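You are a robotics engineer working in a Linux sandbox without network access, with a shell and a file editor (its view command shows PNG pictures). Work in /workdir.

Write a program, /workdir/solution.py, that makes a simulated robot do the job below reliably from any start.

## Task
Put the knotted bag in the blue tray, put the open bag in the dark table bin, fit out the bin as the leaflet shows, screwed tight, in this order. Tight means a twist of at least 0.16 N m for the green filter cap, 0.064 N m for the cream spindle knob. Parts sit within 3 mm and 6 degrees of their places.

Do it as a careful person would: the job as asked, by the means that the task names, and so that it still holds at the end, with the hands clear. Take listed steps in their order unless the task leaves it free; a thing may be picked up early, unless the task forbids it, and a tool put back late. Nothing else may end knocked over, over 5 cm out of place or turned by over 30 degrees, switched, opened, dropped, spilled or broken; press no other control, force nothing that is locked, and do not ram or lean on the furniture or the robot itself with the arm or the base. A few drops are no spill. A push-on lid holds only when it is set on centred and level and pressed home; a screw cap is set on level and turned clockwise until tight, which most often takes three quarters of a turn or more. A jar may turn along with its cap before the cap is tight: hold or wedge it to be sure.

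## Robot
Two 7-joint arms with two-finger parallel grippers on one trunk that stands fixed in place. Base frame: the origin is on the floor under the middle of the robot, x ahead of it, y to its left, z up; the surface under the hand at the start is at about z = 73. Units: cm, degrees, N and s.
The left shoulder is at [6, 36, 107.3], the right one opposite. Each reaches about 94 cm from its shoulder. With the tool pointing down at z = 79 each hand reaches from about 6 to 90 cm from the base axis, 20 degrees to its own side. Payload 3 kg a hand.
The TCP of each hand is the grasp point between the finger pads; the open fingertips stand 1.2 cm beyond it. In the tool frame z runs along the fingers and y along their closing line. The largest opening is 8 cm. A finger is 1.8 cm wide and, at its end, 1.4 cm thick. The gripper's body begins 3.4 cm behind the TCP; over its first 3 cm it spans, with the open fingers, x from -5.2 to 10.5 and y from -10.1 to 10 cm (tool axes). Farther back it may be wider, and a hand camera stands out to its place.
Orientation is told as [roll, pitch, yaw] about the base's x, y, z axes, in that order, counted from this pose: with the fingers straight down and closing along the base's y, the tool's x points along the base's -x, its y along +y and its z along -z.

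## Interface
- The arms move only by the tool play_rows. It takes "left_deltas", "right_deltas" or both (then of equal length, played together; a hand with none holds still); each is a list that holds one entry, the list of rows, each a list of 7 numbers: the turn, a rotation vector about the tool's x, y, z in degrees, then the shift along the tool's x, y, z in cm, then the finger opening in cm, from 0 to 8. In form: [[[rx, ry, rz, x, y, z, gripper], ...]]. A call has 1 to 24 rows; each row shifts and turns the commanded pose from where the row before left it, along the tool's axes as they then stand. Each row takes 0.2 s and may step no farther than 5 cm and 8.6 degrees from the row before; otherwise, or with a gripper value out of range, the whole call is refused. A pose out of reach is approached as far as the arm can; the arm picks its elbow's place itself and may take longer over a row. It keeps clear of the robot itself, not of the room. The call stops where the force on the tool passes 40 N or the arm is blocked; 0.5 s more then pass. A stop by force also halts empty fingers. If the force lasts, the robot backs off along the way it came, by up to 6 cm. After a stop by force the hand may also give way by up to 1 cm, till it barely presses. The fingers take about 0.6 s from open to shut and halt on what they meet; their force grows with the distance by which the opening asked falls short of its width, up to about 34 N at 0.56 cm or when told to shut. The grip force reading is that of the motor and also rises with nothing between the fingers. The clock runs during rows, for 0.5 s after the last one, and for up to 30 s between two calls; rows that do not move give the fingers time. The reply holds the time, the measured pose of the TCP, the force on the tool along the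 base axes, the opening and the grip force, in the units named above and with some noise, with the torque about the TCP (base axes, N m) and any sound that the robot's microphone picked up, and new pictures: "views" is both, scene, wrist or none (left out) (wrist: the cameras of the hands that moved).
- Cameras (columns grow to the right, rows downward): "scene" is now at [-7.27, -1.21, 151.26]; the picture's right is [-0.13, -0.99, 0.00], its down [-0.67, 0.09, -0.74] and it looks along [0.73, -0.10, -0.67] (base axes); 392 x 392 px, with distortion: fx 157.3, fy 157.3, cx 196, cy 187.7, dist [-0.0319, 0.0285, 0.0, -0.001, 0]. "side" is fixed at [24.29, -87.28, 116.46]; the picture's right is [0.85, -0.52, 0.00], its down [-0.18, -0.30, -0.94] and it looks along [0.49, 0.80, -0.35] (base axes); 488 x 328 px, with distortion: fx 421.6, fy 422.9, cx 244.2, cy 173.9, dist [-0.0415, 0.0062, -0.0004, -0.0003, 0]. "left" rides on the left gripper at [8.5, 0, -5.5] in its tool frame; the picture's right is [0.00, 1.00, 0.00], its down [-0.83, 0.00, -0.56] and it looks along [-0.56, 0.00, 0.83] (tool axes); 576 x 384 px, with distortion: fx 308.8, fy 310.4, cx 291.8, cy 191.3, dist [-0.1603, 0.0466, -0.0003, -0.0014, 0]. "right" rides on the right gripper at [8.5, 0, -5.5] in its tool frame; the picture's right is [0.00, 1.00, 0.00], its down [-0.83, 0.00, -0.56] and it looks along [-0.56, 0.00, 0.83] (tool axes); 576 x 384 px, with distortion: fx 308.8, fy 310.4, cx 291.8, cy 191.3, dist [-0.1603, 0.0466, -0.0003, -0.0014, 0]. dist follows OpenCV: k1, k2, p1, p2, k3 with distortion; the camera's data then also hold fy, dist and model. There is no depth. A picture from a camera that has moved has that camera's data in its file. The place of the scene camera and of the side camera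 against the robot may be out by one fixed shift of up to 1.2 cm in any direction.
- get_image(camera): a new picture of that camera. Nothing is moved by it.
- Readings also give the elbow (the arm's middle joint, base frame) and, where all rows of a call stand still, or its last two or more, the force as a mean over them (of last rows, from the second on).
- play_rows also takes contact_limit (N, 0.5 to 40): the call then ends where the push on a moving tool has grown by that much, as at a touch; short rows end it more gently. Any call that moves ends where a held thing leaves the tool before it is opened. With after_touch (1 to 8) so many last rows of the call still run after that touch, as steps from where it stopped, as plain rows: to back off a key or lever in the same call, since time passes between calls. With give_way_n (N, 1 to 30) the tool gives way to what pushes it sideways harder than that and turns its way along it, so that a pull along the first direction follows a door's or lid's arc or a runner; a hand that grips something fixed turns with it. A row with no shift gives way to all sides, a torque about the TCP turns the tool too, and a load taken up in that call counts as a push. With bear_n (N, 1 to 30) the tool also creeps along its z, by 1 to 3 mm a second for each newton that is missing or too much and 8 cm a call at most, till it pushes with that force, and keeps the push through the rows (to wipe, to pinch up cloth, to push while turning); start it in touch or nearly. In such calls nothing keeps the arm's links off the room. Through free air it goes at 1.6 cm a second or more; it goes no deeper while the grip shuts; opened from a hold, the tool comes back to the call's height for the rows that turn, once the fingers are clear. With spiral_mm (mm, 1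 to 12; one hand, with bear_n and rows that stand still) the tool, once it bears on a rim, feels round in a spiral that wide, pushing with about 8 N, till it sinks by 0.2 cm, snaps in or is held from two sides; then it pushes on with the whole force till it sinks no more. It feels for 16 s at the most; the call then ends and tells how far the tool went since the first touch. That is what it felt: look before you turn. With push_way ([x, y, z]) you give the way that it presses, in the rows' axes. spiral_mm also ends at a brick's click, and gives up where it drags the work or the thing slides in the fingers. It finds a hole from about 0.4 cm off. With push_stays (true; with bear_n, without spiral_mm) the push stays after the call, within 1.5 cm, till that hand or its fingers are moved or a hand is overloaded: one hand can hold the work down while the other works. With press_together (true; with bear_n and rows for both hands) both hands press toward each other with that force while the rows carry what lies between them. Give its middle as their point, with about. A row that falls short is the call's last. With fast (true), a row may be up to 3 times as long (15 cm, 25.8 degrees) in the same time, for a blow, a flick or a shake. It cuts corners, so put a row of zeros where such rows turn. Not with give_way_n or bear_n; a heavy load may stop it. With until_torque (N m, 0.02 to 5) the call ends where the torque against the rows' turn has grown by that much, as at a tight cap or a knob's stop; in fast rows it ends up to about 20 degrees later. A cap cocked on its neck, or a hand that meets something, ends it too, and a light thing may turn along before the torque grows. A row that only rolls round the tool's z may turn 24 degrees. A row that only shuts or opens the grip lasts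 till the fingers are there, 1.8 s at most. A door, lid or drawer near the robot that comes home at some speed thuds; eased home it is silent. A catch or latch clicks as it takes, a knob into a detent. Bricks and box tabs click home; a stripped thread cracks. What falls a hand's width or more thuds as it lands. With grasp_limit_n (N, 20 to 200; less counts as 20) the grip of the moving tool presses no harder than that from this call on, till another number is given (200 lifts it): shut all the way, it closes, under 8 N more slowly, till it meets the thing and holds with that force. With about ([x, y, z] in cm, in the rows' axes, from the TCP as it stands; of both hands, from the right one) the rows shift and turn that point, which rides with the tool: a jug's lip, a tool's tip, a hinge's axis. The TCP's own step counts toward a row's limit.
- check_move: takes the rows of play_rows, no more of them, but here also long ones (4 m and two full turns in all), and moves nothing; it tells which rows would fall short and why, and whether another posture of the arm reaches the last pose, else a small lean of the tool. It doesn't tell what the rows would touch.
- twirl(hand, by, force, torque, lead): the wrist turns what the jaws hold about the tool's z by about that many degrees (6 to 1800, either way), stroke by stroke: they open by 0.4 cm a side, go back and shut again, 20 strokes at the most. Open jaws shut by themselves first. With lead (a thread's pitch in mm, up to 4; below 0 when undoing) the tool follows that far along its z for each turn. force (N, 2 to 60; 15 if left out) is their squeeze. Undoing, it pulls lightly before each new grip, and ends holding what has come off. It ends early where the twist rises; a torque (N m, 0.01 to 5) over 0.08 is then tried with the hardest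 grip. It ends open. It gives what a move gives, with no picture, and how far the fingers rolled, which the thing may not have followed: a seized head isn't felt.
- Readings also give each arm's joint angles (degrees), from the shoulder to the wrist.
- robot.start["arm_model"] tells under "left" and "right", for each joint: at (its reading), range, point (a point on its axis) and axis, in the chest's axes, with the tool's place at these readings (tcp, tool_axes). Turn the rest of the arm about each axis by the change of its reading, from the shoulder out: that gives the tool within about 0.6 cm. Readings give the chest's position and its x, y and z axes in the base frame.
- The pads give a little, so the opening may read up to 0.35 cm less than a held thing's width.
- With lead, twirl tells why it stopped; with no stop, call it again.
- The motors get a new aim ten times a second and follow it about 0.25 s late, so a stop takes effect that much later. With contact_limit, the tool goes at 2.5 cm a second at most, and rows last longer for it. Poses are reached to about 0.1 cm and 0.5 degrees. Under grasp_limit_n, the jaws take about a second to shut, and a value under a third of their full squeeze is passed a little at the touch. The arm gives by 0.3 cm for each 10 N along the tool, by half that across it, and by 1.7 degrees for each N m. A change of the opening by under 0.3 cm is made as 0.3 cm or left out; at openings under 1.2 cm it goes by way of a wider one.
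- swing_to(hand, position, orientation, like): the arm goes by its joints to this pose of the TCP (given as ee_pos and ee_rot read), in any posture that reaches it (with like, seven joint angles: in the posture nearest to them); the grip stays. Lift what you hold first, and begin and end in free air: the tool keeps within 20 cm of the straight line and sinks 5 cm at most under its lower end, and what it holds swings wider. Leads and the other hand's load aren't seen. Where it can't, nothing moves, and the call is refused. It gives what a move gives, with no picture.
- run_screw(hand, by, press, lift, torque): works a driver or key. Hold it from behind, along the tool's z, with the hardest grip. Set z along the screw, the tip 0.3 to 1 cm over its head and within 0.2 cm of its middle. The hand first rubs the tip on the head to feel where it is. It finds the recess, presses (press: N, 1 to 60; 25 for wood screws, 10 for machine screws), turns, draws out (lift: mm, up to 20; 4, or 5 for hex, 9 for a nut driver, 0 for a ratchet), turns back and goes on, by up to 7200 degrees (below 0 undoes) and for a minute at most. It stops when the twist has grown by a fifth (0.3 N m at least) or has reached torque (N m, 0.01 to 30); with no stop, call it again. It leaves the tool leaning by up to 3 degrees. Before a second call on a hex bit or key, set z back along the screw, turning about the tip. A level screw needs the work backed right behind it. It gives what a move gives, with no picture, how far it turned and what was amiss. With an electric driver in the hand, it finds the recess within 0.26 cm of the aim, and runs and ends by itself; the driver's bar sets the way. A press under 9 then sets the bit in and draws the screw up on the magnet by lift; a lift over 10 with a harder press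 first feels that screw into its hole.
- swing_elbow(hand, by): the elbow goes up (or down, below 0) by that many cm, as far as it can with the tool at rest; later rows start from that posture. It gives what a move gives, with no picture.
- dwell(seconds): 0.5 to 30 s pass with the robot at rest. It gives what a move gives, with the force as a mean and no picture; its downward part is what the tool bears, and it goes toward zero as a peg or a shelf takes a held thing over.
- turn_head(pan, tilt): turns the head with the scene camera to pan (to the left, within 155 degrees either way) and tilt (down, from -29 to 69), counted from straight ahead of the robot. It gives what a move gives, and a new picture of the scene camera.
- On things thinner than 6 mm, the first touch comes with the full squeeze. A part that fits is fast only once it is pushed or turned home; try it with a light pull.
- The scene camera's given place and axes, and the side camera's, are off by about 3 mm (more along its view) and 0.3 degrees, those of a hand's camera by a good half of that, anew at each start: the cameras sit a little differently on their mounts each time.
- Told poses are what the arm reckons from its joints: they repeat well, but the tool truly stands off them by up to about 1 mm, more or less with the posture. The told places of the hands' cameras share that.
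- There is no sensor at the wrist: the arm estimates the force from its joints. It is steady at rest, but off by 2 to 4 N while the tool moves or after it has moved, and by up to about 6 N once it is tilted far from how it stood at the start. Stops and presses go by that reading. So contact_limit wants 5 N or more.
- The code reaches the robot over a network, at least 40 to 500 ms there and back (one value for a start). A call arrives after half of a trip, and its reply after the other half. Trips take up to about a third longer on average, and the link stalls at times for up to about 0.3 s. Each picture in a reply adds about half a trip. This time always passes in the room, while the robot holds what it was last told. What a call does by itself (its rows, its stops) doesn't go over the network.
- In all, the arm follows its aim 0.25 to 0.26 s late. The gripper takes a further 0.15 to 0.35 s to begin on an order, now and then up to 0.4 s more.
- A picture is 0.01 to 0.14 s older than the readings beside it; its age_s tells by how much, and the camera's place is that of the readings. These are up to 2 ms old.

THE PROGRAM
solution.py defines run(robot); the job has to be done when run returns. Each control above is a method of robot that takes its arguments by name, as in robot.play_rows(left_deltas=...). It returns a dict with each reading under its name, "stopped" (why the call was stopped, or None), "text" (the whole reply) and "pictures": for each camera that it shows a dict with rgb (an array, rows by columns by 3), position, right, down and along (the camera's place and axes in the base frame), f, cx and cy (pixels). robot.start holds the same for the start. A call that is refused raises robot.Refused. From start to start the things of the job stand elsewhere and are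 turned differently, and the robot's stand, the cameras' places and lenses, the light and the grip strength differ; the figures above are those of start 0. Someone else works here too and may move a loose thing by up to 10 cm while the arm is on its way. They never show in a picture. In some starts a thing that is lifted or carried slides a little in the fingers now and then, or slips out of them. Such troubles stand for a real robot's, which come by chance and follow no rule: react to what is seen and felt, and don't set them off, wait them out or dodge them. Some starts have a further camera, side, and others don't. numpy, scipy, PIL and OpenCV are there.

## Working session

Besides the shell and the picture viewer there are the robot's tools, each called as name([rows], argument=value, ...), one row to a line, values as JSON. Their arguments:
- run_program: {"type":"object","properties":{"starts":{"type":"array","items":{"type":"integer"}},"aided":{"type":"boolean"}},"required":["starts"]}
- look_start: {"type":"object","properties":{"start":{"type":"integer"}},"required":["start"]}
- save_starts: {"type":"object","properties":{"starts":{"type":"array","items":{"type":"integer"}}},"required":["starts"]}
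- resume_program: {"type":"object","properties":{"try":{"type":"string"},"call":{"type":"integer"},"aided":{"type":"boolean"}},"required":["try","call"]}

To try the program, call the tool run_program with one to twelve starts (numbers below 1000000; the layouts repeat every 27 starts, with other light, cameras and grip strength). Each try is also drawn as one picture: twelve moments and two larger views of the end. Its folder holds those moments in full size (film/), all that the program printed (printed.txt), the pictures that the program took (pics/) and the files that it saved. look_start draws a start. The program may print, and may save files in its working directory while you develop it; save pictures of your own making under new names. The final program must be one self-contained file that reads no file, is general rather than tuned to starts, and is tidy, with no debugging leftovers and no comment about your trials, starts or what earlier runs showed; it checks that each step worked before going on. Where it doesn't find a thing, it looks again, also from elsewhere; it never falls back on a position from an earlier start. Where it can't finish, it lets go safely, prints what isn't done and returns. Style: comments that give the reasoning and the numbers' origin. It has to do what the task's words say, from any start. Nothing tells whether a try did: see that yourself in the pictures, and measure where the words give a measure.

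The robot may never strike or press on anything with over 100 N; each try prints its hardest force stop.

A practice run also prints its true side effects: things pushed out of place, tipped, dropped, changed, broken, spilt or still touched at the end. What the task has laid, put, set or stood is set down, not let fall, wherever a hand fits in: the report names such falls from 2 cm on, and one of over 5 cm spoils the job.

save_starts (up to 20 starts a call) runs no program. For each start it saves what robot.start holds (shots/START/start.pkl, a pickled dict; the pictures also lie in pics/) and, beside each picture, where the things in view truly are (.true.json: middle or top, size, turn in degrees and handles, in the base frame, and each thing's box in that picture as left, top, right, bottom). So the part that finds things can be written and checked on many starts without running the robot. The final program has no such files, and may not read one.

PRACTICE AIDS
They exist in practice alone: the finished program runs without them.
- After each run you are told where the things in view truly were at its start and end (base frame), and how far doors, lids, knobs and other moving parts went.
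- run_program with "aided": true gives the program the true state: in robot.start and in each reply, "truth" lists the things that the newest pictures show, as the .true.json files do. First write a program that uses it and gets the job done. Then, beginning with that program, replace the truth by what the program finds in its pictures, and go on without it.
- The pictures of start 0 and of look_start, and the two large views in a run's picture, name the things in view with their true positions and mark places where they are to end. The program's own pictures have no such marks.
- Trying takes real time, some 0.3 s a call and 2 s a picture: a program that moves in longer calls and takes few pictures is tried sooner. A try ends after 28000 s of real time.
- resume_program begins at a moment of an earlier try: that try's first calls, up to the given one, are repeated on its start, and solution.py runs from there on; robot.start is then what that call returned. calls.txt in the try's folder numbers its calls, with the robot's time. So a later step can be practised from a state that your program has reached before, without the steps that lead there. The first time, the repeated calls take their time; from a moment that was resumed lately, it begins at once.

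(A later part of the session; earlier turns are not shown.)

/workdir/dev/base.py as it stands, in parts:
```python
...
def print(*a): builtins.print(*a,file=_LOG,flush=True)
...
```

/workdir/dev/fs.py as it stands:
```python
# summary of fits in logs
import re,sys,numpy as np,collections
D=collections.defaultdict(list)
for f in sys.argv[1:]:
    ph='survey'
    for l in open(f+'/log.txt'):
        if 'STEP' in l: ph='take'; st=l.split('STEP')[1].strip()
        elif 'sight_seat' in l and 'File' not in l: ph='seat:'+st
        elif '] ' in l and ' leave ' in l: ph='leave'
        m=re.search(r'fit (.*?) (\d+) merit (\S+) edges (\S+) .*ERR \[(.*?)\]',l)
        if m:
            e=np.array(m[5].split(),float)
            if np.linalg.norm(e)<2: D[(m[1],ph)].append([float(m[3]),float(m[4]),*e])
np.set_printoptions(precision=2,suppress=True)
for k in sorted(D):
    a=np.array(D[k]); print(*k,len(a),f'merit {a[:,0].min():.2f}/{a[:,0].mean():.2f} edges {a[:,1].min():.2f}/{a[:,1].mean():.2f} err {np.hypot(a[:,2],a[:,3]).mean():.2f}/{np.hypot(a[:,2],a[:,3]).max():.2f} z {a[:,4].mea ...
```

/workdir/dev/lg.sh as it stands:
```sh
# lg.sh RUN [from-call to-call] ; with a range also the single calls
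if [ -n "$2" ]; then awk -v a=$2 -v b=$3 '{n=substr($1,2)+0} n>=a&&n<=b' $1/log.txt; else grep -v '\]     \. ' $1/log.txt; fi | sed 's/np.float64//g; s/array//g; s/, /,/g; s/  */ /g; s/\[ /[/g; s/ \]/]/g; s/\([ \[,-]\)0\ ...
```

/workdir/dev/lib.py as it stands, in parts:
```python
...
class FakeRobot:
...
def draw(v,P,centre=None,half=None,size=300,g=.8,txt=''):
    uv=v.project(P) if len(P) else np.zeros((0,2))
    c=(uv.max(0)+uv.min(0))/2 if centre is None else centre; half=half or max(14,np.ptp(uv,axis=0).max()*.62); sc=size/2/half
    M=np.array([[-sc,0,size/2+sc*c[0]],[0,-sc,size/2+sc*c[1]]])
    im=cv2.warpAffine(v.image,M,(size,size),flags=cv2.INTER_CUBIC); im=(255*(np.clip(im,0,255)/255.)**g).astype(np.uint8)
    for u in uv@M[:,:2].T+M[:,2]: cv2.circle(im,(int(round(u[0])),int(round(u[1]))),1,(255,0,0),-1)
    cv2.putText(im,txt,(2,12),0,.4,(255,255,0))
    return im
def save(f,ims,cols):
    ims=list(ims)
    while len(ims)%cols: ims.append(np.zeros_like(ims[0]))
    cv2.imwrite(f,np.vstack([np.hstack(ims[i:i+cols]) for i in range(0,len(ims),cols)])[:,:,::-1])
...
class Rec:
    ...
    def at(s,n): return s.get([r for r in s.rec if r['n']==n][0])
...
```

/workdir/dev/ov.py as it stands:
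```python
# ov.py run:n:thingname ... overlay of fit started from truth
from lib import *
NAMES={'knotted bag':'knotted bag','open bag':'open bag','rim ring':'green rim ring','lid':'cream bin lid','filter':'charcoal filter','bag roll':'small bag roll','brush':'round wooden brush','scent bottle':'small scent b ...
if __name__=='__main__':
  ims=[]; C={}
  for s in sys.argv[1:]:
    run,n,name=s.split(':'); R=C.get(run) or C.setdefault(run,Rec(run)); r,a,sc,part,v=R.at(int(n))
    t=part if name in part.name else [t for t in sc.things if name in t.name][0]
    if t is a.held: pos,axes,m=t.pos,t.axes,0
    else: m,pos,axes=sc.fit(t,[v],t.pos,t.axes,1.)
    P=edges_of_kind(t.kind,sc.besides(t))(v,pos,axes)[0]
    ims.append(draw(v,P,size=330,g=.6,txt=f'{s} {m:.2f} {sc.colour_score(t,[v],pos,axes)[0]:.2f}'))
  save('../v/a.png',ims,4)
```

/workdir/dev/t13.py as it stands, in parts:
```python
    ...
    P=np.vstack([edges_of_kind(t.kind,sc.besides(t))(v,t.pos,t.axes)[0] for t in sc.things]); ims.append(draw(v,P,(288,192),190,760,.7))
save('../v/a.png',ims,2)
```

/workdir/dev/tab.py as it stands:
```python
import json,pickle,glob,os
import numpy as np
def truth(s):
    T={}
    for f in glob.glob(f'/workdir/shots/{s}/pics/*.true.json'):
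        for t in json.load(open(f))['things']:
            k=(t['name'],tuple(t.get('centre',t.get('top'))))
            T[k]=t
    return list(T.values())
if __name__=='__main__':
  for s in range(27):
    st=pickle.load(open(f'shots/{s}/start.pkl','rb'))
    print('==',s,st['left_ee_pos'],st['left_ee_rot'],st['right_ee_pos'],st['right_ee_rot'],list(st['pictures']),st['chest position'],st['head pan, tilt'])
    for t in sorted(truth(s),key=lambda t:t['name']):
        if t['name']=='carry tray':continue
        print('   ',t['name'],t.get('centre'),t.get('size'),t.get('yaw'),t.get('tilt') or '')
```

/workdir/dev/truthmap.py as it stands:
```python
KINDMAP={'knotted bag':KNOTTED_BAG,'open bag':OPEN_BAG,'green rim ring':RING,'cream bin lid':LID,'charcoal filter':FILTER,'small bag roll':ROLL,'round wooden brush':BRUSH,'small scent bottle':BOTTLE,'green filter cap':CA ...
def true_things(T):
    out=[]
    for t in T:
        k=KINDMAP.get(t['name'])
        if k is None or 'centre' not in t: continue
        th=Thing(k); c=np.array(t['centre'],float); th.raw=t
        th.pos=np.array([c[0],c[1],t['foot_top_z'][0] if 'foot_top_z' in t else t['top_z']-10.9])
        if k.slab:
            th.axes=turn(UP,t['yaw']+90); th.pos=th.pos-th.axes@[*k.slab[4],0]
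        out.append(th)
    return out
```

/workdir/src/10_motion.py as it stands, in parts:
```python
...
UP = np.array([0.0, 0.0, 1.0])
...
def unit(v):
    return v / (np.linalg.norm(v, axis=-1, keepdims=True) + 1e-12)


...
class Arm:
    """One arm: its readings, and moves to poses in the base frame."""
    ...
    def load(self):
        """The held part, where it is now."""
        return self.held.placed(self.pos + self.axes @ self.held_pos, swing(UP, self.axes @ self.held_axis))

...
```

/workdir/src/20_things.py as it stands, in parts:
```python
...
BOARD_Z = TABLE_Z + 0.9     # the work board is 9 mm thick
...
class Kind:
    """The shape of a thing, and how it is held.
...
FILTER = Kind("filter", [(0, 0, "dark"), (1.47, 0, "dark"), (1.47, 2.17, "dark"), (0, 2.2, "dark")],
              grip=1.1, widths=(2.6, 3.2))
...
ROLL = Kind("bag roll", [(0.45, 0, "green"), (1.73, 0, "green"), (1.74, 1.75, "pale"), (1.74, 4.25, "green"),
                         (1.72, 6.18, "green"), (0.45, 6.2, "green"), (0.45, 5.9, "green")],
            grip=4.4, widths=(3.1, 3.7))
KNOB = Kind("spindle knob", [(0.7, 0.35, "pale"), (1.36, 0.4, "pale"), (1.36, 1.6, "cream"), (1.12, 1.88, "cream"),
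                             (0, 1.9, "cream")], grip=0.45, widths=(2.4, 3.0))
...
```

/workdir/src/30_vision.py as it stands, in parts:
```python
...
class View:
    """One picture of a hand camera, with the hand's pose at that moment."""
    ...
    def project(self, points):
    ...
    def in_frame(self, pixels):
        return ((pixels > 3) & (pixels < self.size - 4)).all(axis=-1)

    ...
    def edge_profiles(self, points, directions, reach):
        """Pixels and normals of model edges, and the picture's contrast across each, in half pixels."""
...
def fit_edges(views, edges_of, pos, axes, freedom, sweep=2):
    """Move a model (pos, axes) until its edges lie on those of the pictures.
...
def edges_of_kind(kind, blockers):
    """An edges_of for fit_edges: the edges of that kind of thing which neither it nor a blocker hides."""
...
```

```bash
cd /workdir; python dev/fs.py runs/019_start*; sh dev/lg.sh runs/019_start12 | awk '/STEP spindle/{p=1} p' | grep -v 'fit .* [468] merit\| search' | head -50
```

```text
bag roll leave 14 merit .49/.59 edges .62/.73 err .16/.25 z .06
bag roll survey 12 merit .52/.60 edges .66/.74 err .14/.25 z .00
bag roll take 18 merit .40/.55 edges .55/.65 err .12/.34 z .05
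bin leave 37 merit .08/.42 edges .45/.64 err .13/.32 z -.02
bin seat:bag roll 12 merit .43/.50 edges .69/.74 err .05/.13 z -.07
bin seat:brush 2 merit .60/.64 edges .74/.78 err .08/.08 z .03
bin seat:open bag 8 merit .32/.41 edges .63/.68 err .07/.12 z -.04
bin seat:rim ring 9 merit -.10/.20 edges .58/.66 err .07/.16 z -.04
bin seat:scent bottle 2 merit .23/.36 edges .43/.57 err .09/.09 z .07
bin seat:spindle knob 17 merit -.03/.23 edges .42/.74 err .09/.33 z -.01
bin survey 8 merit .16/.33 edges .40/.53 err .12/.20 z .00
bin take 9 merit -.20/.24 edges .38/.65 err .07/.16 z .00
brush leave 19 merit .38/.49 edges .62/.69 err .14/.21 z .02
brush survey 4 merit .36/.50 edges .63/.70 err .15/.19 z .00
brush take 3 merit .32/.32 edges .60/.61 err .10/.11 z .06
filter leave 3 merit .25/.49 edges .43/.58 err .09/.16 z .00
filter survey 4 merit .64/.72 edges .78/.85 err .19/.22 z .00
filter take 12 merit .30/.50 edges .52/.66 err .14/.32 z .02
filter cap leave 7 merit .62/.78 edges .67/.84 err .13/.16 z -.04
filter cap survey 4 merit .75/.76 edges .82/.82 err .16/.22 z .00
filter cap take 9 merit .67/.77 edges .72/.81 err .06/.12 z -.03
knotted bag leave 4 merit .40/.44 edges .43/.47 err .14/.20 z -.04
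lid leave 10 merit .35/.53 edges .63/.78 err .04/.11 z .01
lid seat:filter 6 merit .35/.41 edges .66/.69 err .06/.09 z .04
lid seat:filter cap 6 merit .37/.47 edges .74/.79 err .06/.08 z .05
lid survey 5 merit .35/.42 edges .59/.66 err .17/.27 z .00
lid take 12 merit .32/.38 edges .63/.65 err .07/.10 z .00
open bag leave 4 merit .42/.45 edges .33/.38 err .13/.21 z -.12
open bag survey 4 merit .26/.32 edges .32/.34 err .21/.30 z .00
open bag take 12 merit .34/.44 edges .26/.31 err .25/.45 z .06
rim ring leave 8 merit -1.05/-.35 edges .00/.29 err .14/.40 z -.12
rim ring seat:lid 8 merit .13/.30 edges .52/.63 err .13/.26 z -.10
rim ring survey 4 merit .63/.67 edges .69/.72 err .16/.31 z .00
rim ring take 15 merit .19/.36 edges .46/.54 err .18/.40 z -.23
scent bottle leave 19 merit .54/.64 edges .65/.75 err .18/.29 z .02
scent bottle survey 4 merit .64/.69 edges .75/.79 err .17/.25 z .00
scent bottle take 3 merit .51/.55 edges .73/.74 err .15/.17 z .12
spindle knob leave 24 merit -.02/.46 edges .34/.64 err .40/1.82 z .19
spindle knob survey 12 merit .32/.48 edges .47/.62 err .28/.66 z .00
spindle knob take 28 merit -1.19/.50 edges .36/.79 err .19/1.17 z .03
tray leave 23 merit .18/.30 edges .55/.66 err .23/.39 z .10
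tray seat:knotted bag 8 merit .60/.71 edges .83/.96 err .17/.66 z .10
tray survey 12 merit -.26/.48 edges .26/.62 err .21/.83 z .00
[214 409s] STEP spindle knob
[214 409s] grip spindle knob ('right',.93,5.6,([70.,-25., .]),-25,125.0) .6s
[216 413s] fit spindle knob 1 merit .74 edges .94 [55.77 -37.49 73.92] d [.06 .16 .02] axis [. . 1.] yaw .0 ERR [-.03 .01 .02] yaw -67.0 tilt 0
[218 419s] fit spindle knob 1 merit .31 edges .69 [55.78 -37.43 73.89] d [.01 .07 -.03] axis [. . 1.] yaw .0 ERR [-.02 .07 -.01] yaw -67.0 tilt 0
[218 419s] fit spindle knob 2 merit .55 edges .81 [55.77 -37.48 73.91] d [-.01 -.05 .02] axis [. . 1.] yaw .0 ERR [-.03 .02 .01] yaw -67.0 tilt 0
[220 422s] sight_seat
[223 429s] held spindle knob d [-.34 . .19] tilt -.7 found .89 TRUE d [.06 .08 -.02] 0
[223 429s] fit bin 1 merit .25 edges .77 [73.23 3.58 73.85] d [.04 .05 .05] axis [. . 1.] yaw -.3 ERR [.03 .08 -.05] yaw -90.0 tilt 0
[225 433s] held spindle knob d [-.01 . -.01] tilt -.1 found .86 TRUE d [.41 . -.22] 1
[225 433s] fit bin 2 merit .36 edges .80 [73.22 3.56 73.9] d [-. -.02 .05] axis [. . 1.] yaw -.2 ERR [.02 .06 -.] yaw -90.0 tilt 0
[328 530s] TROUBLE the spindle knob does not go into its seat
[328 530s] recover spindle knob
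[328 530s] set_aside
[329 531s] held spindle knob d [-. . -.01] tilt -1.1 found .81 TRUE d [.36 .02 -.24] 0
[332 542s] leave 
[334 544s] survey
[342 558s] hunt spindle knob
[347 580s] fit spindle knob 2 merit -1.05 edges .00 [76.36 -6.8 82.52] d [. . .] axis [. . 1.] yaw .0 ERR [-1.44 21. 8.62] yaw 173.0 tilt 0
[347 580s] fit spindle knob 2 merit .12 edges .39 [95.92 -5.32 75.32] d [.31 -1. .06] axis [.86 .51 -.02] yaw -148.7 ERR [18.12 22.48 1.42] yaw 173.0 tilt 0
[347 580s] fit spindle knob 2 merit .12 edges .39 [97.12 -4.26 74.32] d [1.51 .06 -.04] axis [.89 .46 .] yaw 45.2 ERR [19.32 23.54 .42] yaw 173.0 tilt 0
[347 580s] fit spindle knob 2 merit .17 edges .41 [96.27 -5.63 75.35] d [-.07 .3 .09] axis [.25 .97 -.03] yaw -105.8 ERR [18.47 22.17 1.45] yaw 173.0 tilt 0
[347 580s] fit spindle knob 2 merit .28 edges .44 [97.95 -4.82 74.39] d [1.62 1.11 .03] axis [.12 .99 -.01] yaw -99.0 ERR [20.15 22.98 .49] yaw 173.0 tilt 0
[347 580s] fit spindle knob 2 merit -.10 edges .32 [73.09 -37.88 75.24] d [.56 -.7 -.02] axis [.45 -.89 .02] yaw -62.0 ERR [4.49 -9.88 1.34] yaw -90.0 tilt 0
[347 580s] fit spindle knob 2 merit .06 edges .37 [73.3 -38.08 74.36] d [.78 -.91 -.] axis [.43 -.9 .] yaw -67.7 ERR [4.7 -10.08 .46] yaw -90.0 tilt 0
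[347 580s] fit spindle knob 2 merit .01 edges .35 [95.87 -3.33 75.27] d [.32 .17 .01] axis [.94 .34 -.01] yaw -161.1 ERR [18.07 24.47 1.37] yaw 173.0 tilt 0
[347 580s] fit spindle knob 2 merit .01 edges .35 [96.97 -4.2 74.31] d [1.42 -.7 -.05] axis [.93 .38 .03] yaw 25.4 ERR [19.17 23.6 .41] yaw 173.0 tilt 0
[347 580s] fit spindle knob 2 merit -.16 edges .30 [96.26 -5.58 75.32] d [.23 .24 .06] axis [.31 .95 -.02] yaw -108.6 ERR [18.46 22.22 1.42] yaw 173.0 tilt 0
[347 580s] fit spindle knob 2 merit .06 edges .37 [97.47 -4.69 74.34] d [1.45 1.13 -.02] axis [.41 .91 .01] yaw 64.7 ERR [19.67 23.11 .44] yaw 173.0 tilt 0
[347 580s] fit spindle knob 2 merit .23 edges .43 [95.92 -5.32 75.33] d [.14 -.71 .07] axis [.86 .51 -.02] yaw -149.1 ERR [18.12 22.48 1.43] yaw 173.0 tilt 0
[347 580s] fit spindle knob 2 merit -.16 edges .30 [96.97 -4.38 74.35] d [1.2 .23 -.01] axis [.87 .49 .] yaw 26.4 ERR [19.17 23.42 .45] yaw 173.0 tilt 0
[347 580s] fit spindle knob 2 merit -.18 edges .29 [69.57 -24.85 75.83] d [.57 -.35 .03] axis [.01 .01 -1.] yaw 180.0 ERR [.97 3.15 1.93] yaw -90.0 tilt 0
[347 580s] fit spindle knob 2 merit -.76 edges .10 [69.58 -25.22 74.91] d [.58 -.72 .01] axis [-. . -1.] yaw 180.0 ERR [.98 2.78 1.01] yaw -90.0 tilt 0
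[347 580s] fit spindle knob 2 merit -.44 edges .20 [72.51 -32.33 75.77] d [-.49 .17 -.03] axis [.01 -.02 -1.] yaw 180.0 ERR [3.91 -4.33 1.87] yaw -90.0 tilt 0
[347 580s] fit spindle knob 2 merit -.40 edges .22 [73.43 -32.45 74.88] d [.43 .05 -.02] axis [-.02 -.01 -1.] yaw 180.0 ERR [-4.37 -4.65 .98] yaw 173.0 tilt 0
[347 580s] make_out spindle knob True [97.95 -4.82 74.39] [.12 .99 -.01] 3.5s ERR [20.15 22.98 .49] yaw 173.0 tilt 0
[347 580s] STEP spindle knob
[347 580s] grip spindle knob None .2s
[347 580s] TROUBLE no grip on the spindle knob is free and in reach
[347 580s] recover spindle knob
[347 580s] leave 
[349 587s] survey
[357 599s] hunt spindle knob
[362 623s] fit spindle knob 2 merit -1.05 edges .00 [76.36 -6.79 82.52] d [. . .] axis [. . 1.] yaw .0 ERR [-1.44 21.01 8.62] yaw 173.0 tilt 0
[362 623s] fit spindle knob 2 merit -.01 edges .41 [73.22 -37.88 75.3] d [.7 -.7 .04] axis [.55 -.84 -.01] yaw 122.3 ERR [4.62 -9.88 1.4] yaw -90.0 tilt 0
[362 623s] fit spindle knob 2 merit .15 edges .40 [73.22 -38.11 74.35] d [.69 -.93 -.01] axis [.44 -.9 -.01] yaw 115.9 ERR [4.62 -10.11 .45] yaw -90.0 tilt 0
[362 623s] fit spindle knob 2 merit .17 edges .41 [95.94 -2.38 75.24] d [.39 .12 -.02] axis [1. .03 .02] yaw 1.6 ERR [18.14 25.42 1.34] yaw 173.0 tilt 0
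[362 623s] fit spindle knob 2 merit .13 edges .39 [96.89 -2.99 74.33] d [1.34 -.49 -.03] axis [1. -.08 .03] yaw -6.3 ERR [19.09 24.81 .43] yaw 173.0 tilt 0
[362 623s] fit spindle knob 2 merit .30 edges .46 [96.26 -5.53 75.31] d [-.07 .4 .05] axis [.27 .96 -.01] yaw -110.6 ERR [18.46 22.27 1.41] yaw 173.0 tilt 0
[362 623s] fit spindle knob 2 merit .28 edges .44 [98.08 -4.84 74.37] d [1.74 1.1 .01] axis [.04 1. -.01] yaw -90.8 ERR [20.28 22.96 .47] yaw 173.0 tilt 0
[362 623s] fit spindle knob 2 merit .01 edges .35 [95.99 -3.01 75.2] d [.38 .31 -.06] axis [.92 .39 .01] yaw 23.9 ERR [18.19 24.79 1.3] yaw 173.0 tilt 0
```

```bash
cd /workdir && for s in 12 6 8 0; do echo == $s; sh dev/lg.sh runs/019_start$s | grep 'held\|inserted\|torques\|TROUBLE' | grep -v "no grip" | cut -c1-120; done | head -120; sh dev/lg.sh runs/019_start8 | awk '/STEP filter/{p=1} p' | grep -v 'fit .* [468] merit\| search' | head -32 | cut -c1-150
```

```text
== 12
[51 112s] held rim ring d [-.22 . .12] tilt -.4 found .48 TRUE d [.08 .09 .01] 2
[53 116s] held rim ring d [-.2 -. .12] tilt -.3 found .48 TRUE d [.12 .09 -.1] 1
[56 122s] inserted rim ring off [.09 -.06 -.11] feels 2
[68 146s] held lid d [-.03 -. .08] tilt .1 found .37 TRUE d [-.04 .05 -.07] 0
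[70 149s] held lid d [-.07 . .07] tilt -.3 found .38 TRUE d [. .1 .1] 1
[77 158s] inserted lid off [.12 -.08 .13] feels 2
[90 186s] held filter d [-.16 . .09] tilt 1.5 found .83 TRUE d [-.07 . .04] 0
[92 189s] held filter d [-.13 -. .08] tilt 1.8 found .83 TRUE d [-.1 -.05 .02] 0
[96 195s] inserted filter off [.03 .07 .1] feels 2
[108 222s] held filter cap d [-.03 -. -.05] tilt .8 found .78 TRUE d [.01 .06 -.03] 0
[110 226s] held filter cap d [-.02 . -.05] tilt .9 found .79 TRUE d [-.03 -.04 .01] 0
[115 233s] inserted filter cap off [.03 -.04 -.04] feels 2
[138 291s] torques filter cap 560.0 [(-.13),(-.03),(0.03),(-.01),(0.08),(0.07)]
[147 301s] torques filter cap 560.0 [(0.34),(0.42),(0.43),(0.43),(0.45),(0.56)]
[159 324s] held bag roll d [.13 -. -.24] tilt 5.7 found .70 TRUE d [-.1 -.02 .04] 0
[161 328s] held bag roll d [-.03 -. .03] tilt -.3 found .68 TRUE d [.12 -.03 .3] 5
[188 366s] inserted bag roll off [-.1 .18 .26] feels 9
[200 387s] held bag roll d [-.14 . .] tilt -2.5 found .66 TRUE d [-.04 -.04 .07] 0
[202 391s] held bag roll d [-.13 . -.] tilt -2.6 found .66 TRUE d [-.09 .01 .09] 0
[210 405s] inserted bag roll off [-.02 -.05 .15] feels 2
[223 429s] held spindle knob d [-.34 . .19] tilt -.7 found .89 TRUE d [.06 .08 -.02] 0
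[225 433s] held spindle knob d [-.01 . -.01] tilt -.1 found .86 TRUE d [.41 . -.22] 1
[328 530s] TROUBLE the spindle knob does not go into its seat
[329 531s] held spindle knob d [-. . -.01] tilt -1.1 found .81 TRUE d [.36 .02 -.24] 0
== 6
[55 124s] held rim ring d [-.19 . -.03] tilt -.1 found .37 TRUE d [.02 .07 .04] 1
[57 128s] held rim ring d [-.19 . -.05] tilt -.1 found .41 TRUE d [-.08 .01 -.04] 1
[63 136s] inserted rim ring off [.16 -.1 -.17] feels 2
[76 160s] held lid d [-. . -.01] tilt -.2 found .57 TRUE d [-.02 . .02] 0
[78 164s] held lid d [-.01 . -.01] tilt -.2 found .57 TRUE d [-. -.05 .04] 0
[84 172s] inserted lid off [.02 -. .08] feels 2
[97 201s] held filter d [-.28 -. .18] tilt 2.1 found .72 TRUE d [-.2 -.08 .06] 0
[99 204s] held filter d [.03 -. -.01] tilt .6 found .65 TRUE d [.16 -. -.02] 2
[110 216s] inserted filter off [.14 .01 -.02] feels 3
[124 248s] held filter cap d [.04 . -.09] tilt .5 found .79 TRUE d [.04 .02 -.08] 0
[126 252s] held filter cap d [.05 -. -.09] tilt .7 found .85 TRUE d [.04 -.01 -.04] 0
[129 257s] inserted filter cap off [.03 .09 -.04] feels 2
[152 316s] torques filter cap 560.0 [(-.02),(-.04),(0.06),(-.01),(-.02),(0.0)]
[161 326s] torques filter cap 560.0 [(0.43),(0.52),(0.47),(0.41),(0.47),(0.6)]
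[173 350s] held bag roll d [-.09 -. -.04] tilt -2.7 found .60 TRUE d [.02 .06 .01] 0
[175 354s] held bag roll d [-.07 -. -.09] tilt -3.5 found .68 TRUE d [-.03 -.01 .05] 0
[182 367s] inserted bag roll off [.11 -.16 .29] feels 2
[194 391s] held bag roll d [.19 -. -.54] tilt 1.2 found .66 TRUE d [.01 -.01 .05] 0
[196 395s] held bag roll d [-. -. .19] tilt 2.9 found .81 TRUE d [-.17 .03 .62] 1
[279 549s] inserted bag roll off [-.15 -.05 .3] feels 23
[291 570s] held spindle knob d [-.26 -. .12] tilt -.3 found .83 TRUE d [.12 -.02 -.01] 0
[293 576s] held spindle knob d [-.25 . .13] tilt -.3 found .83 TRUE d [.12 .01 -.02] 0
[296 581s] inserted spindle knob off [-.07 .01 -.09] feels 2
[315 611s] torques spindle knob 165.0 [(0.17),(0.13),(0.16),(0.18),(0.04),(-.07)]
[323 620s] torques spindle knob 165.0 [(0.13),(0.03),(-.01),(0.05),(-.01),(0.05)]
[336 646s] held spindle knob d [-.39 . .18] tilt -2.4 found .69 TRUE d [.15 -.01 -.1] 0
[338 650s] held spindle knob d [.07 . -.03] tilt 1.6 found .83 TRUE d [.45 .07 -.2] 2
[430 745s] TROUBLE the spindle knob does not go into its seat
[431 746s] held spindle knob d [.18 . -.12] tilt .8 found .78 TRUE d [.41 -.02 -.21] 1
== 8
[51 111s] held rim ring d [-.47 . 1.44] tilt -7.4 found .24 TRUE d [-.26 .46 4.39] 19
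[53 116s] held rim ring d [-.64 . .24] tilt .1 found .25 TRUE d [-.21 .06 .43] 3
[77 148s] inserted rim ring off [-.11 -.1 -.21] feels 6
[89 173s] held lid d [-.01 -. -.01] tilt -.4 found .59 TRUE d [.09 -.03 .02] 0
[91 177s] held lid d [-.02 -. -.] tilt .0 found .44 TRUE d [.02 .05 .08] 0
[98 185s] inserted lid off [-.03 -.01 .13] feels 2
[110 211s] TROUBLE the filter left the fingers
== 0
[51 118s] held rim ring d [.06 . -.03] tilt 1.1 found .45 TRUE d [.2 .01 .12] 2
[53 122s] held rim ring d [.07 . -.01] tilt 1.4 found .43 TRUE d [.31 -.03 .17] 2
[59 130s] inserted rim ring off [-. -.12 -.78] feels 2
[71 154s] held lid d [.08 . .15] tilt -.4 found .68 TRUE d [.04 -.01 .17] 0
[73 158s] held lid d [.08 . .15] tilt -.4 found .63 TRUE d [.11 -.07 .18] 0
[80 166s] inserted lid off [.11 -.03 .29] feels 2
[93 196s] held filter d [-.11 -. .03] tilt 1.3 found .83 TRUE d [.13 -.09 .01] 0
[95 200s] held filter d [-.06 . .01] tilt 1.6 found .90 TRUE d [.06 .02 .03] 0
[98 204s] inserted filter off [.06 .02 .17] feels 2
[112 232s] held filter cap d [-.03 . -.05] tilt .8 found .82 TRUE d [-.05 .03 .06] 0
[114 236s] held filter cap d [-.02 -. -.06] tilt .8 found .88 TRUE d [-.1 .02 .06] 0
[120 244s] inserted filter cap off [-.01 .02 -.06] feels 2
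[143 302s] torques filter cap 560.0 [(-.02),(-.01),(-.01),(-.02),(-.02),(-.08)]
[152 312s] torques filter cap 560.0 [(0.44),(0.42),(0.42),(0.38),(0.25),(0.48)]
[166 338s] held bag roll d [.27 . -.48] tilt 2.9 found .65 TRUE d [.04 .08 .13] 0
[168 342s] held bag roll d [-.04 . .34] tilt 5.2 found .52 TRUE d [-.1 .07 .6] 3
[228 430s] inserted bag roll off [-.03 .33 .15] feels 17
[240 449s] held bag roll d [-.1 -. .04] tilt -1.9 found .62 TRUE d [.04 .06 .13] 0
[242 453s] held bag roll d [-.12 -. .04] tilt -1.9 found .59 TRUE d [-.02 .1 .14] 0
[247 465s] inserted bag roll off [-.01 -.03 .14] feels 2
[260 491s] held spindle knob d [-.27 -. .08] tilt -.1 found .76 TRUE d [-.03 .04 .02] 0
[262 497s] held spindle knob d [-.39 -. .16] tilt -1.2 found .82 TRUE d [-.02 .07 .] 0
[350 587s] TROUBLE the spindle knob does not go into its seat
[351 588s] held spindle knob d [-.05 -. -.01] tilt -1.8 found .91 TRUE d [.39 .07 -.15] 0
[399 734s] held spindle knob d [-.04 -. .04] tilt 2.2 found .85 TRUE d [-.1 -.01 .16] 2
[401 738s] held spindle knob d [-.03 -. .03] tilt 1.5 found .76 TRUE d [-.07 -.04 .16] 2
[408 746s] inserted spindle knob off [-.06 .01 .12] feels 2
[423 771s] torques spindle knob 140.0 [(0.07),(0.01),(-.02),(-.11),(-.02),(-.01)]
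[431 779s] torques spindle knob 140.0 [(0.04),(0.08),(0.04),(-.02),(0.1),(0.09)]
[448 811s] held spindle knob d [-.37 . .19] tilt -1.1 found .72 TRUE d [.08 .05 .01] 0
[450 814s] held spindle knob d [-.03 -. .02] tilt -.4 found .86 TRUE d [.42 .08 -.13] 1
[546 910s] TROUBLE the spindle knob does not go into its seat
[547 910s] held spindle knob d [.12 . -.13] tilt .5 found .82 TRUE d [.32 .07 -.15] 0
[586 1037s] TROUBLE the spindle knob is no longer where it was
[617 1127s] held spindle knob d [.09 -. -.27] tilt -3.6 found .47 TRUE d [.07 .12 .09] 2
[619 1130s] held spindle knob d [-.69 . .9] tilt 8.2 found .67 TRUE d [-.07 .08 .56] 5
[713 1232s] TROUBLE the spindle knob does not go into its seat
[714 1232s] held spindle knob d [.13 . -.31] tilt -5.8 found .56 TRUE d [.74 .08 -.48] 5
[746 1327s] held spindle knob d [-.03 . -.01] tilt 3.0 found .72 TRUE d [.04 .07 .06] 2
[748 1330s] held spindle knob d [.03 . .11] tilt 8.7 found .53 TRUE d [.14 .03 .11] 2
[754 1343s] inserted spindle knob off [-.03 .09 .01] feels 2
[772 1372s] torques spindle knob 195.0 [(-.05),(-.13),(-.1),(-.11),(-.16),(-.2)]
[780 1380s] torques spindle knob 195.0 [(-.09),(-.07),(-.05),(-.05),(-.1),(-.14)]
[792 1404s] held brush d [.21 -. -.09] tilt .8 found .65 TRUE d [. .03 .13] 1
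[794 1407s] held brush d [.21 . -.08] tilt .4 found .53 TRUE d [.04 .03 .11] 1
[801 1416s] inserted brush off [.01 .03 .07] feels 2
[815 1440s] held scent bottle d [-.16 -. .42] tilt -.9 found .83 TRUE d [-.05 .04 .58] 0
[817 1443s] held scent bottle d [-.03 . .34] tilt .3 found .75 TRUE d [-.01 .06 .36] 1
[859 1486s] inserted scent bottle off [.27 .01 -.06] feels 9
[102 191s] STEP filter
[102 191s] grip filter ('right',.2,5.800000000000001,([5.,-15., .]),-15,5.0) .5s
[105 200s] fit filter 1 merit .50 edges .72 [84.24 -14.16 73.92] d [.03 .06 .02] axis [. . 1.] yaw .0 ERR [-.16 -.06 .02] yaw -80.0 tilt 0
[107 205s] fit filter 1 merit .30 edges .56 [84.08 -14.12 73.88] d [-.16 .03 -.04] axis [. . 1.] yaw .0 ERR [-.32 -.02 -.02] yaw -80.0 tilt 0
[107 205s] fit filter 2 merit .36 edges .61 [84.25 -14.12 73.94] d [.17 -. .06] axis [. . 1.] yaw .0 ERR [-.15 -.02 .04] yaw -80.0 tilt 0
[109 208s] sight_seat
[110 211s] TROUBLE the filter left the fingers
[110 211s] recover filter
[110 211s] leave 
[112 214s] survey
[120 224s] hunt filter
[125 241s] fit filter 2 merit -.79 edges .23 [72.89 3.52 91.82] d [-.26 .24 .05] axis [. . 1.] yaw .0 ERR [-11.51 17.62 17.92] yaw -76.0 tilt 0
[125 241s] fit filter 2 merit -.17 edges .29 [66.46 9.44 76.88] d [.56 -.06 .1] axis [1. .01 -.] yaw -179.9 ERR [-17.94 23.54 2.98] yaw -76.0 tilt 0
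[125 241s] fit filter 2 merit -.32 edges .33 [65.57 9.46 75.82] d [-.33 -.04 -.07] axis [.99 -.11 .01] yaw -2.8 ERR [-18.83 23.56 1.92] yaw -76.0 tilt
[125 241s] fit filter 2 merit .16 edges .42 [67.35 8.73 77.] d [-1.34 -.19 .21] axis [.01 1. -.04] yaw -86.9 ERR [-17.05 22.83 3.1] yaw -76.0 tilt 0
[125 241s] fit filter 2 merit .15 edges .40 [67.72 8.71 75.81] d [-.97 -.21 -.08] axis [. 1. -.03] yaw -93.5 ERR [-16.68 22.81 1.91] yaw -76.0 tilt 0
[125 241s] fit filter 2 merit .19 edges .42 [67.8 8.73 76.78] d [.49 -.19 -.] axis [.01 1. -.03] yaw -89.7 ERR [-16.6 22.83 2.88] yaw -76.0 tilt 0
[125 241s] fit filter 2 merit .12 edges .39 [67.72 8.71 75.81] d [.41 -.21 -.08] axis [. 1. -.03] yaw -87.2 ERR [-16.68 22.81 1.91] yaw -76.0 tilt 0
[125 241s] fit filter 2 merit -.31 edges .25 [66.91 9.41 75.28] d [-.59 -.09 -.04] axis [-.01 .03 1.] yaw .0 ERR [-17.49 23.51 1.38] yaw -76.0 tilt 0
[125 241s] fit filter 2 merit -.12 edges .31 [67.01 9.39 74.32] d [-.49 -.11 -.1] axis [.07 .02 1.] yaw -.1 ERR [-17.39 23.49 .42] yaw -76.0 tilt 0
[125 241s] fit filter 2 merit -.11 edges .31 [68.63 9.45 76.89] d [.1 .33 .1] axis [-1. -.01 .] yaw -110.6 ERR [-15.77 23.55 2.99] yaw -76.0 tilt 0
[125 241s] fit filter 2 merit .01 edges .35 [68.2 9.17 75.88] d [-.33 .04 -.01] axis [-.99 .15 -.03] yaw -7.0 ERR [-16.2 23.27 1.98] yaw -76.0 tilt 0
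[125 241s] fit filter 2 merit -.23 edges .27 [70.86 8.59 76.97] d [-.33 -.33 .19] axis [.12 .99 -.04] yaw -91.3 ERR [-13.54 22.69 3.07] yaw -76.0 tilt
[125 241s] fit filter 2 merit .15 edges .42 [71.76 8.68 75.78] d [.57 -.23 -.1] axis [.01 1. -.03] yaw -94.1 ERR [-12.64 22.78 1.88] yaw -76.0 tilt 0
[125 241s] fit filter 2 merit -.11 edges .31 [76.26 9.16 76.91] d [-.05 .25 .12] axis [-.04 1. -.03] yaw -90.2 ERR [-8.14 23.26 3.01] yaw -76.0 tilt 0
[125 241s] fit filter 2 merit .08 edges .41 [77.47 8.66 75.88] d [1.16 -.26 -.01] axis [.01 1. -.02] yaw -90.4 ERR [-6.93 22.76 1.98] yaw -76.0 tilt 0
[125 241s] fit filter 2 merit -.28 edges .26 [77.83 9.38 75.4] d [-.17 -.12 .08] axis [-.02 -. 1.] yaw -.0 ERR [-6.57 23.48 1.5] yaw -76.0 tilt 0
[125 241s] fit filter 2 merit -.06 edges .33 [77.59 9.33 74.35] d [-.41 -.17 -.07] axis [-.01 .03 1.] yaw -.0 ERR [-6.81 23.43 .45] yaw -76.0 tilt 0
[125 241s] make_out filter True [67.8 8.73 76.78] [.01 1. -.03] 3.5s ERR [-16.6 22.83 2.88] yaw -76.0 tilt 0
[125 241s] STEP filter
[125 241s] grip filter None .4s
[125 241s] TROUBLE no grip on the filter is free and in reach
```

```bash
cd /workdir/dev && cat t13.py; cat tt.py; sh lg.sh ../runs/019_start0 | grep 'grip scent\|grip bag\|grip rim'; sh lg.sh ../runs/019_start0 811 817 | grep '\] \.'; sh lg.sh ../runs/019_start8 46 53 | grep '\] \.\|grip'; cat > ov2.py <<'E'
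# in-hand overlays with the believed pose: run:n ...
from lib import *
ims=[]
for s in sys.argv[1:]:
    run,n=s.split(':'); r,a,sc,part,v=Rec(run).at(int(n)); v.in_hand=[]; L=a.load
    P=edges_of_kind(L.kind,())(v,L.pos,L.axes)[0]
    ims.append(draw(v,P,size=400,g=.7,txt=s))
save('../v/a.png',ims,3)
E
python ov2.py 019_start12:159 019_start6:194 019_start12:223 019_start12:90 019_start8:51 019_start0:815
```

```text
import sys; A=sys.argv[1:]; sys.argv=sys.argv[:1]
from t12 import *
R=Rec(A[0]); ims=[]
for n in A[1:]:
    r,a,sc,part,v=R.at(int(n))
    for t in sc.things:
        q=truepose(r,t)
        if q: t.pos,t.axes=q
    P=np.vstack([edges_of_kind(t.kind,sc.besides(t))(v,t.pos,t.axes)[0] for t in sc.things]); ims.append(draw(v,P,(288,192),190,760,.7))
save('../v/a.png',ims,2)
import pickle,sys
d=pickle.load(open(f'/workdir/runs/{sys.argv[1]}/views.pkl','rb'))
keys=set()
for r in d['rec']:
    if int(sys.argv[2])<=r['n']<=int(sys.argv[3]):
        o=f"{r['n']} "
        for t in r['truth']:
            keys|=set(t)
            if any(k in t['name'] for k in sys.argv[4:]) and 'foot_top_z' in t: o+=f"{t['name'][-4:]} {t['centre'][:2]} z{t['foot_top_z'][0]} y{t['yaw']:.0f} t{t['tilt']} | "
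        print(o)
print(keys)
[43 96s] grip rim ring ('left',.02,4.4,([10., ., .]),0,10.0) 1.4s
[156 318s] grip bag roll ('right',.56,6.300000000000001,([110.,-25., .]),-25,110.0) .5s
[232 434s] grip bag roll ('right',.34,6.300000000000001,([105.,-35., .]),-35,85.0) .5s
[805 1421s] grip scent bottle ('right',.02,4.9,([80., ., .]),0,80.0) 1.1s
[811 1432s] . r 1 [74.81 -46.06 82.85] [-.3 . 79.7] F [-.2 -2. 1.6] T [.1,-.08,-.11] w 4.9 stops so far: 1,the hardest at 40 N
[812 1433s] . r 1 [74.67 -46.07 82.77] [.2 . 80.2] F [.1 -1. 1.6] T [.04,-.05,-.06] w 4.9 stops so far: 1,the hardest at 40 N
[813 1434s] . r 1 [74.67 -46.07 82.76] [.2 . 80.2] F [.3 -.9 1.7] T [.04,-.02,-.06] w 2.01 grasp_l=200 stops so far: 1,the hardest at 40 N
[814 1439s] . r 20 [76.53 -20.63 91.41] [-.3 . 80.2] F [.8 .5 .9] T [-.09,.02,-.07] w 2.01 stops so far: 1,the hardest at 40 N
[815 1440s] . r 1 [76.5 -20.62 91.39] [-.2 . 80.2] F [.6 .6 .7] T [-.1,.01,-.08] w 2.01 views=wrist stops so far: 1,the hardest at 40 N
[816 1442s] . r 8 [76.3 -22.17 88.12] [.3 1.1 79.7] F [1.6 1.2 1.] T [-.13,.08,-.15] w 1.97 contact=8.0 stops so far: 1,the hardest at 40 N
[817 1443s] . r 1 [76.3 -22.17 88.09] [.2 1.1 79.7] F [1.5 1.3 1.] T [-.14,.07,-.15] w 1.97 views=wrist stops so far: 1,the hardest at 40 N
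[46 101s] . l 19 [81.79 40.57 77.79] [-.2 -1.6 25.1] F [-.7 .5 .8] T [.05,-.03,-.07] w 4.4 contact=8.0
[47 102s] . l 1 [81.77 40.57 77.75] [-.2 -1.6 25.1] F [-.4 .7 .3] T [.02,.02,-.1] w 4.4 views=wrist
[48 103s] . l 5 [81.91 40.54 75.44] [-.2 -1.6 25.1] F [.2 .9 .4] T [-.06,.16,-.12] w 4.4 contact=8.0
[49 105s] . l 1 [81.92 40.53 75.46] [-.4 -1.7 25.1] F [.1 .8 .9] T [-.13,.1,-.15] w 1.36 grasp_l=200
[50 110s] . l 22 [70.59 9.05 95.06] [.5 .2 24.8] F [-.2 .2 -.3] T [.06,.02,.12] w 1.56
[51 111s] . l 1 [70.63 9.03 95.1] [.5 .1 24.8] F [-.6 .8 -1.3] T [-.03,.02,.11] w 1.56 views=wrist
[52 115s] . l 8 [70.51 9.1 91.46] [-.1 -.5 25.2] F [-.6 .9 -1.] T [.01,.15,-.09] w 1.32 contact=8.0
[53 116s] . l 1 [70.51 9.13 91.47] [-.1 -.5 25.3] F [-.4 .9 -.8] T [.0,.17,-.09] w 1.32 views=wrist
```

View /workdir/v/a.png

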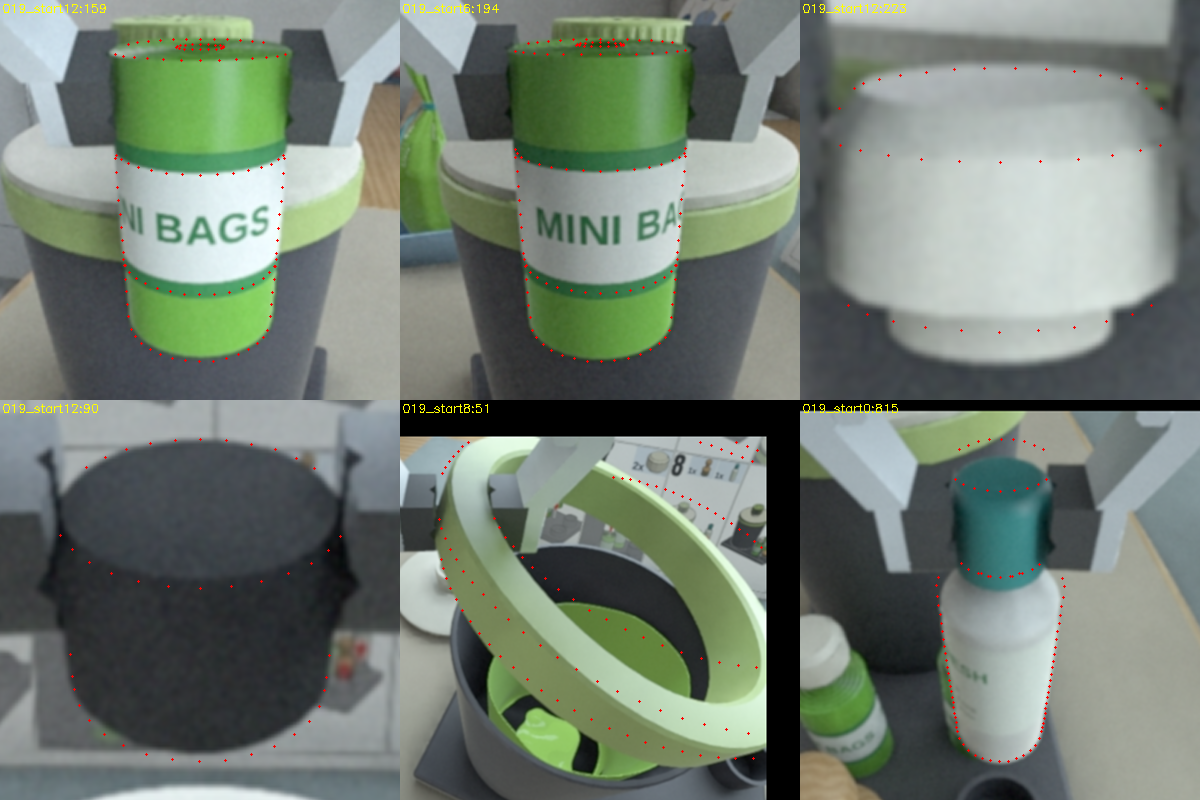

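```bash
cd /workdir/dev
cat > ref.py <<'E'
# refine outlines: ref.py KIND
from lib import *
from ov import NAMES
def samples(kind,runs=None,far=24):
    out=[]
    for f in sorted(glob.glob('/workdir/runs/0[12][0-9]_start*/views.pkl')):
        if runs and f.split('/')[-2][:3] not in runs: continue
        d=pickle.load(open(f,'rb')); R=FakeRobot(d['start'])
        for r in d['rec'][2:]:
            if 'mount' not in r: continue
            a=Arm(R,r['side']); a.pos,a.axes,a.width,a.mount,a.board_hue=r['pos'],r['axes'],r['width'],r['mount'],r['hue']
            eye=a.pos+a.axes@a.mount
            T=true_things([t for t in r['truth']])
            for t in r['truth']:
                if t['name']==NAMES[kind.name] and 'foot_top_z' in t and t['tilt']<=1:
                    p=np.array([*t['centre'][:2],t['centre'][2]-kind.height/2])
                    if abs(p[2]-BOARD_Z)<.12: p[2]=BOARD_Z
                    held=bool(r['held']) and r['held'][0]==kind.name and np.linalg.norm(p-a.pos-a.axes@r['held'][1])<1.5
                    if np.linalg.norm(p+UP*kind.height/2-eye)<far and (held or p[2]==BOARD_Z):
                        v=View(r['pic'],a)
                        if v.in_frame(v.project(p+UP*kind.height/2)): out.append([v,p,np.eye(3),[u for u in T if np.linalg.norm(u.pos-p)>1],held,f.split('/')[-2]+':%d'%r['n']])
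    return out
def refine(kind,outline,free,S,iters=4):
    """free: {corner index: 'rz'|'r'|'z'}"""
    outline=[list(o) for o in outline]; P0=[s[1].copy() for s in S]
    for it in range(iters):
        k=Kind(kind.name,[tuple(o) for o in outline]); par=[(i,'rz'.index(c)) for i,cs in free.items() for c in cs]; n=len(par)
        H=np.eye(n)/.15**2; g=np.zeros(n); F=[]; back=[]
        for s,p0 in zip(S,P0):
            v,p,ax,bl=s[:4]
            if it==0:
                sight=unit(p-v.eye); u=unit(np.cross(sight,UP)); w=np.cross(u,sight)
                p,_,_=fit_edges([v],edges_of_kind(k,bl),p,ax,[np.r_[.2*u,0,0,0],np.r_[.2*w,0,0,0]]); s[1]=p
            pts,dirs=edges_of_kind(k,bl)(v,p,ax)
            if len(pts)<15: continue
            pix,nor,prof=v.edge_profiles(pts,dirs,3); m=prof.shape[1]//2; pk=np.clip(prof.argmax(1),1,2*m-1); rows=np.arange(len(pk))
            b,t,a=(prof[rows,pk+j] for j in(-1,0,1)); clear=(t>=b)&(t>=a)&(t>2.5); off=(pk-m+clear*.5*(a-b)/np.maximum(2*t-a-b,1e-6))/2
            F.append(np.mean(clear&(np.abs(off)<1)))
            loc=(pts-p)@ax; rad=unit(loc*[1,1,0]); rz=np.c_[np.hypot(*loc[:,:2].T),loc[:,2]]; O=np.array([o[:2] for o in outline],float)
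            W=np.zeros((len(pts),len(O)))
            for i in range(len(O)-1):
                d=O[i+1]-O[i]; q=(rz-O[i])@d/(d@d); on=(np.linalg.norm(O[i]+q[:,None]*d-rz,axis=1)<1e-3)&(q>-1e-3)&(q<1.001); W[on,i]=1-q[on]; W[on,i+1]=q[on]
            J=lambda D:100*((v.project(pts+.01*D)-pix)*nor).sum(1)
            A=np.c_[np.array([J(W[:,i:i+1]*(rad if c==0 else UP)) for i,c in par]).T,np.array([J(e) for e in np.eye(3)]).T]
            w=clear*t/(t+4)/(1+(off/1.5)**2)**2*.15
            h=A.T@(A*w[:,None]); gg=A.T@(w*off); h[n:,n:]+=np.eye(3)/.08**2; gg[n:]-=(p-p0)/.08**2
            K=np.linalg.inv(h[n:,n:]); H+=h[:n,:n]-h[:n,n:]@K@h[n:,:n]; g+=gg[:n]-h[:n,n:]@K@gg[n:]; back.append((s,K,gg[n:],h[n:,:n]))
        x=np.linalg.solve(H,g)
        for (i,c),d in zip(par,x): outline[i][c]+=d
        for s,K,gg,h in back: s[1]=s[1]+K@(gg-h@x)
        if it in(0,iters-1): print(kind.name,len(F),f'found {np.mean(F):.2f}',[(round(float(o[0]),2),round(float(o[1]),2)) for o in outline])
    return Kind(kind.name,[tuple(o) for o in outline])
def show(k,S,ids,size=300):
    return [draw(S[i][0],edges_of_kind(k,S[i][3])(S[i][0],S[i][1],S[i][2])[0],size=size,g=.7,txt=S[i][5]) for i in ids]
E
cat > r1.py <<'E'
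from ref import *
ims=[]
for kind,o,free in [
 (KNOB,[(0,0,'pale'),(.95,0,'pale'),(.95,.5,'pale'),(1.33,.55,'pale'),(1.35,1.6,'cream'),(1.12,1.88,'cream'),(0,1.9,'cream')],{1:'r',3:'rz',4:'rz',5:'rz'}),
 (FILTER,[(0,0,'dark'),(1.37,0,'dark'),(1.47,.1,'dark'),(1.47,2.1,'dark'),(1.37,2.2,'black'),(0,2.2,'dark')],{1:'r',2:'rz',3:'rz',4:'r'}),
 (ROLL,[(.45,0,'green'),(1.73,0,'green'),(1.73,1.4,'teal'),(1.73,1.75,'pale'),(1.73,4.25,'teal'),(1.73,4.6,'green'),(1.72,6.18,'green'),(.45,6.2,'green'),(.45,5.9,'green')],{1:'rz',2:'rz',3:'rz',4:'rz',5:'rz',6:'rz',7:'r'})]:
    S=samples(kind,('015','019')); k=refine(kind,o,free,S,6)
    h=[i for i,s in enumerate(S) if s[4]]; b=sorted([i for i,s in enumerate(S) if not s[4]],key=lambda i:np.linalg.norm(S[i][1]-S[i][0].eye))
    ims+=show(k,S,[h[0],h[-1],b[0],b[len(b)//2]])
save('../v/a.png',ims,4)
E
python r1.py
```

```text
spindle knob 98 found 0.64 [(0.0, 0.0), (0.92, 0.0), (0.95, 0.5), (1.35, 0.51), (1.36, 1.62), (1.1, 1.9), (0.0, 1.9)]
spindle knob 98 found 0.82 [(0.0, 0.0), (0.88, 0.0), (0.95, 0.5), (1.37, 0.51), (1.38, 1.63), (1.07, 1.93), (0.0, 1.9)]
filter 21 found 0.77 [(0.0, 0.0), (1.4, 0.0), (1.5, 0.13), (1.5, 2.06), (1.4, 2.2), (0.0, 2.2)]
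filter 21 found 0.91 [(0.0, 0.0), (1.4, 0.0), (1.51, 0.14), (1.51, 2.03), (1.4, 2.2), (0.0, 2.2)]
bag roll 45 found 0.53 [(0.45, 0.0), (1.74, 0.03), (1.73, 1.45), (1.75, 1.85), (1.76, 4.23), (1.76, 4.59), (1.74, 6.16), (0.47, 6.2), (0.45, 5.9)]
bag roll 45 found 0.78 [(0.45, 0.0), (1.75, 0.05), (1.75, 1.56), (1.78, 1.95), (1.77, 4.22), (1.77, 4.58), (1.75, 6.15), (0.48, 6.2), (0.45, 5.9)]
```

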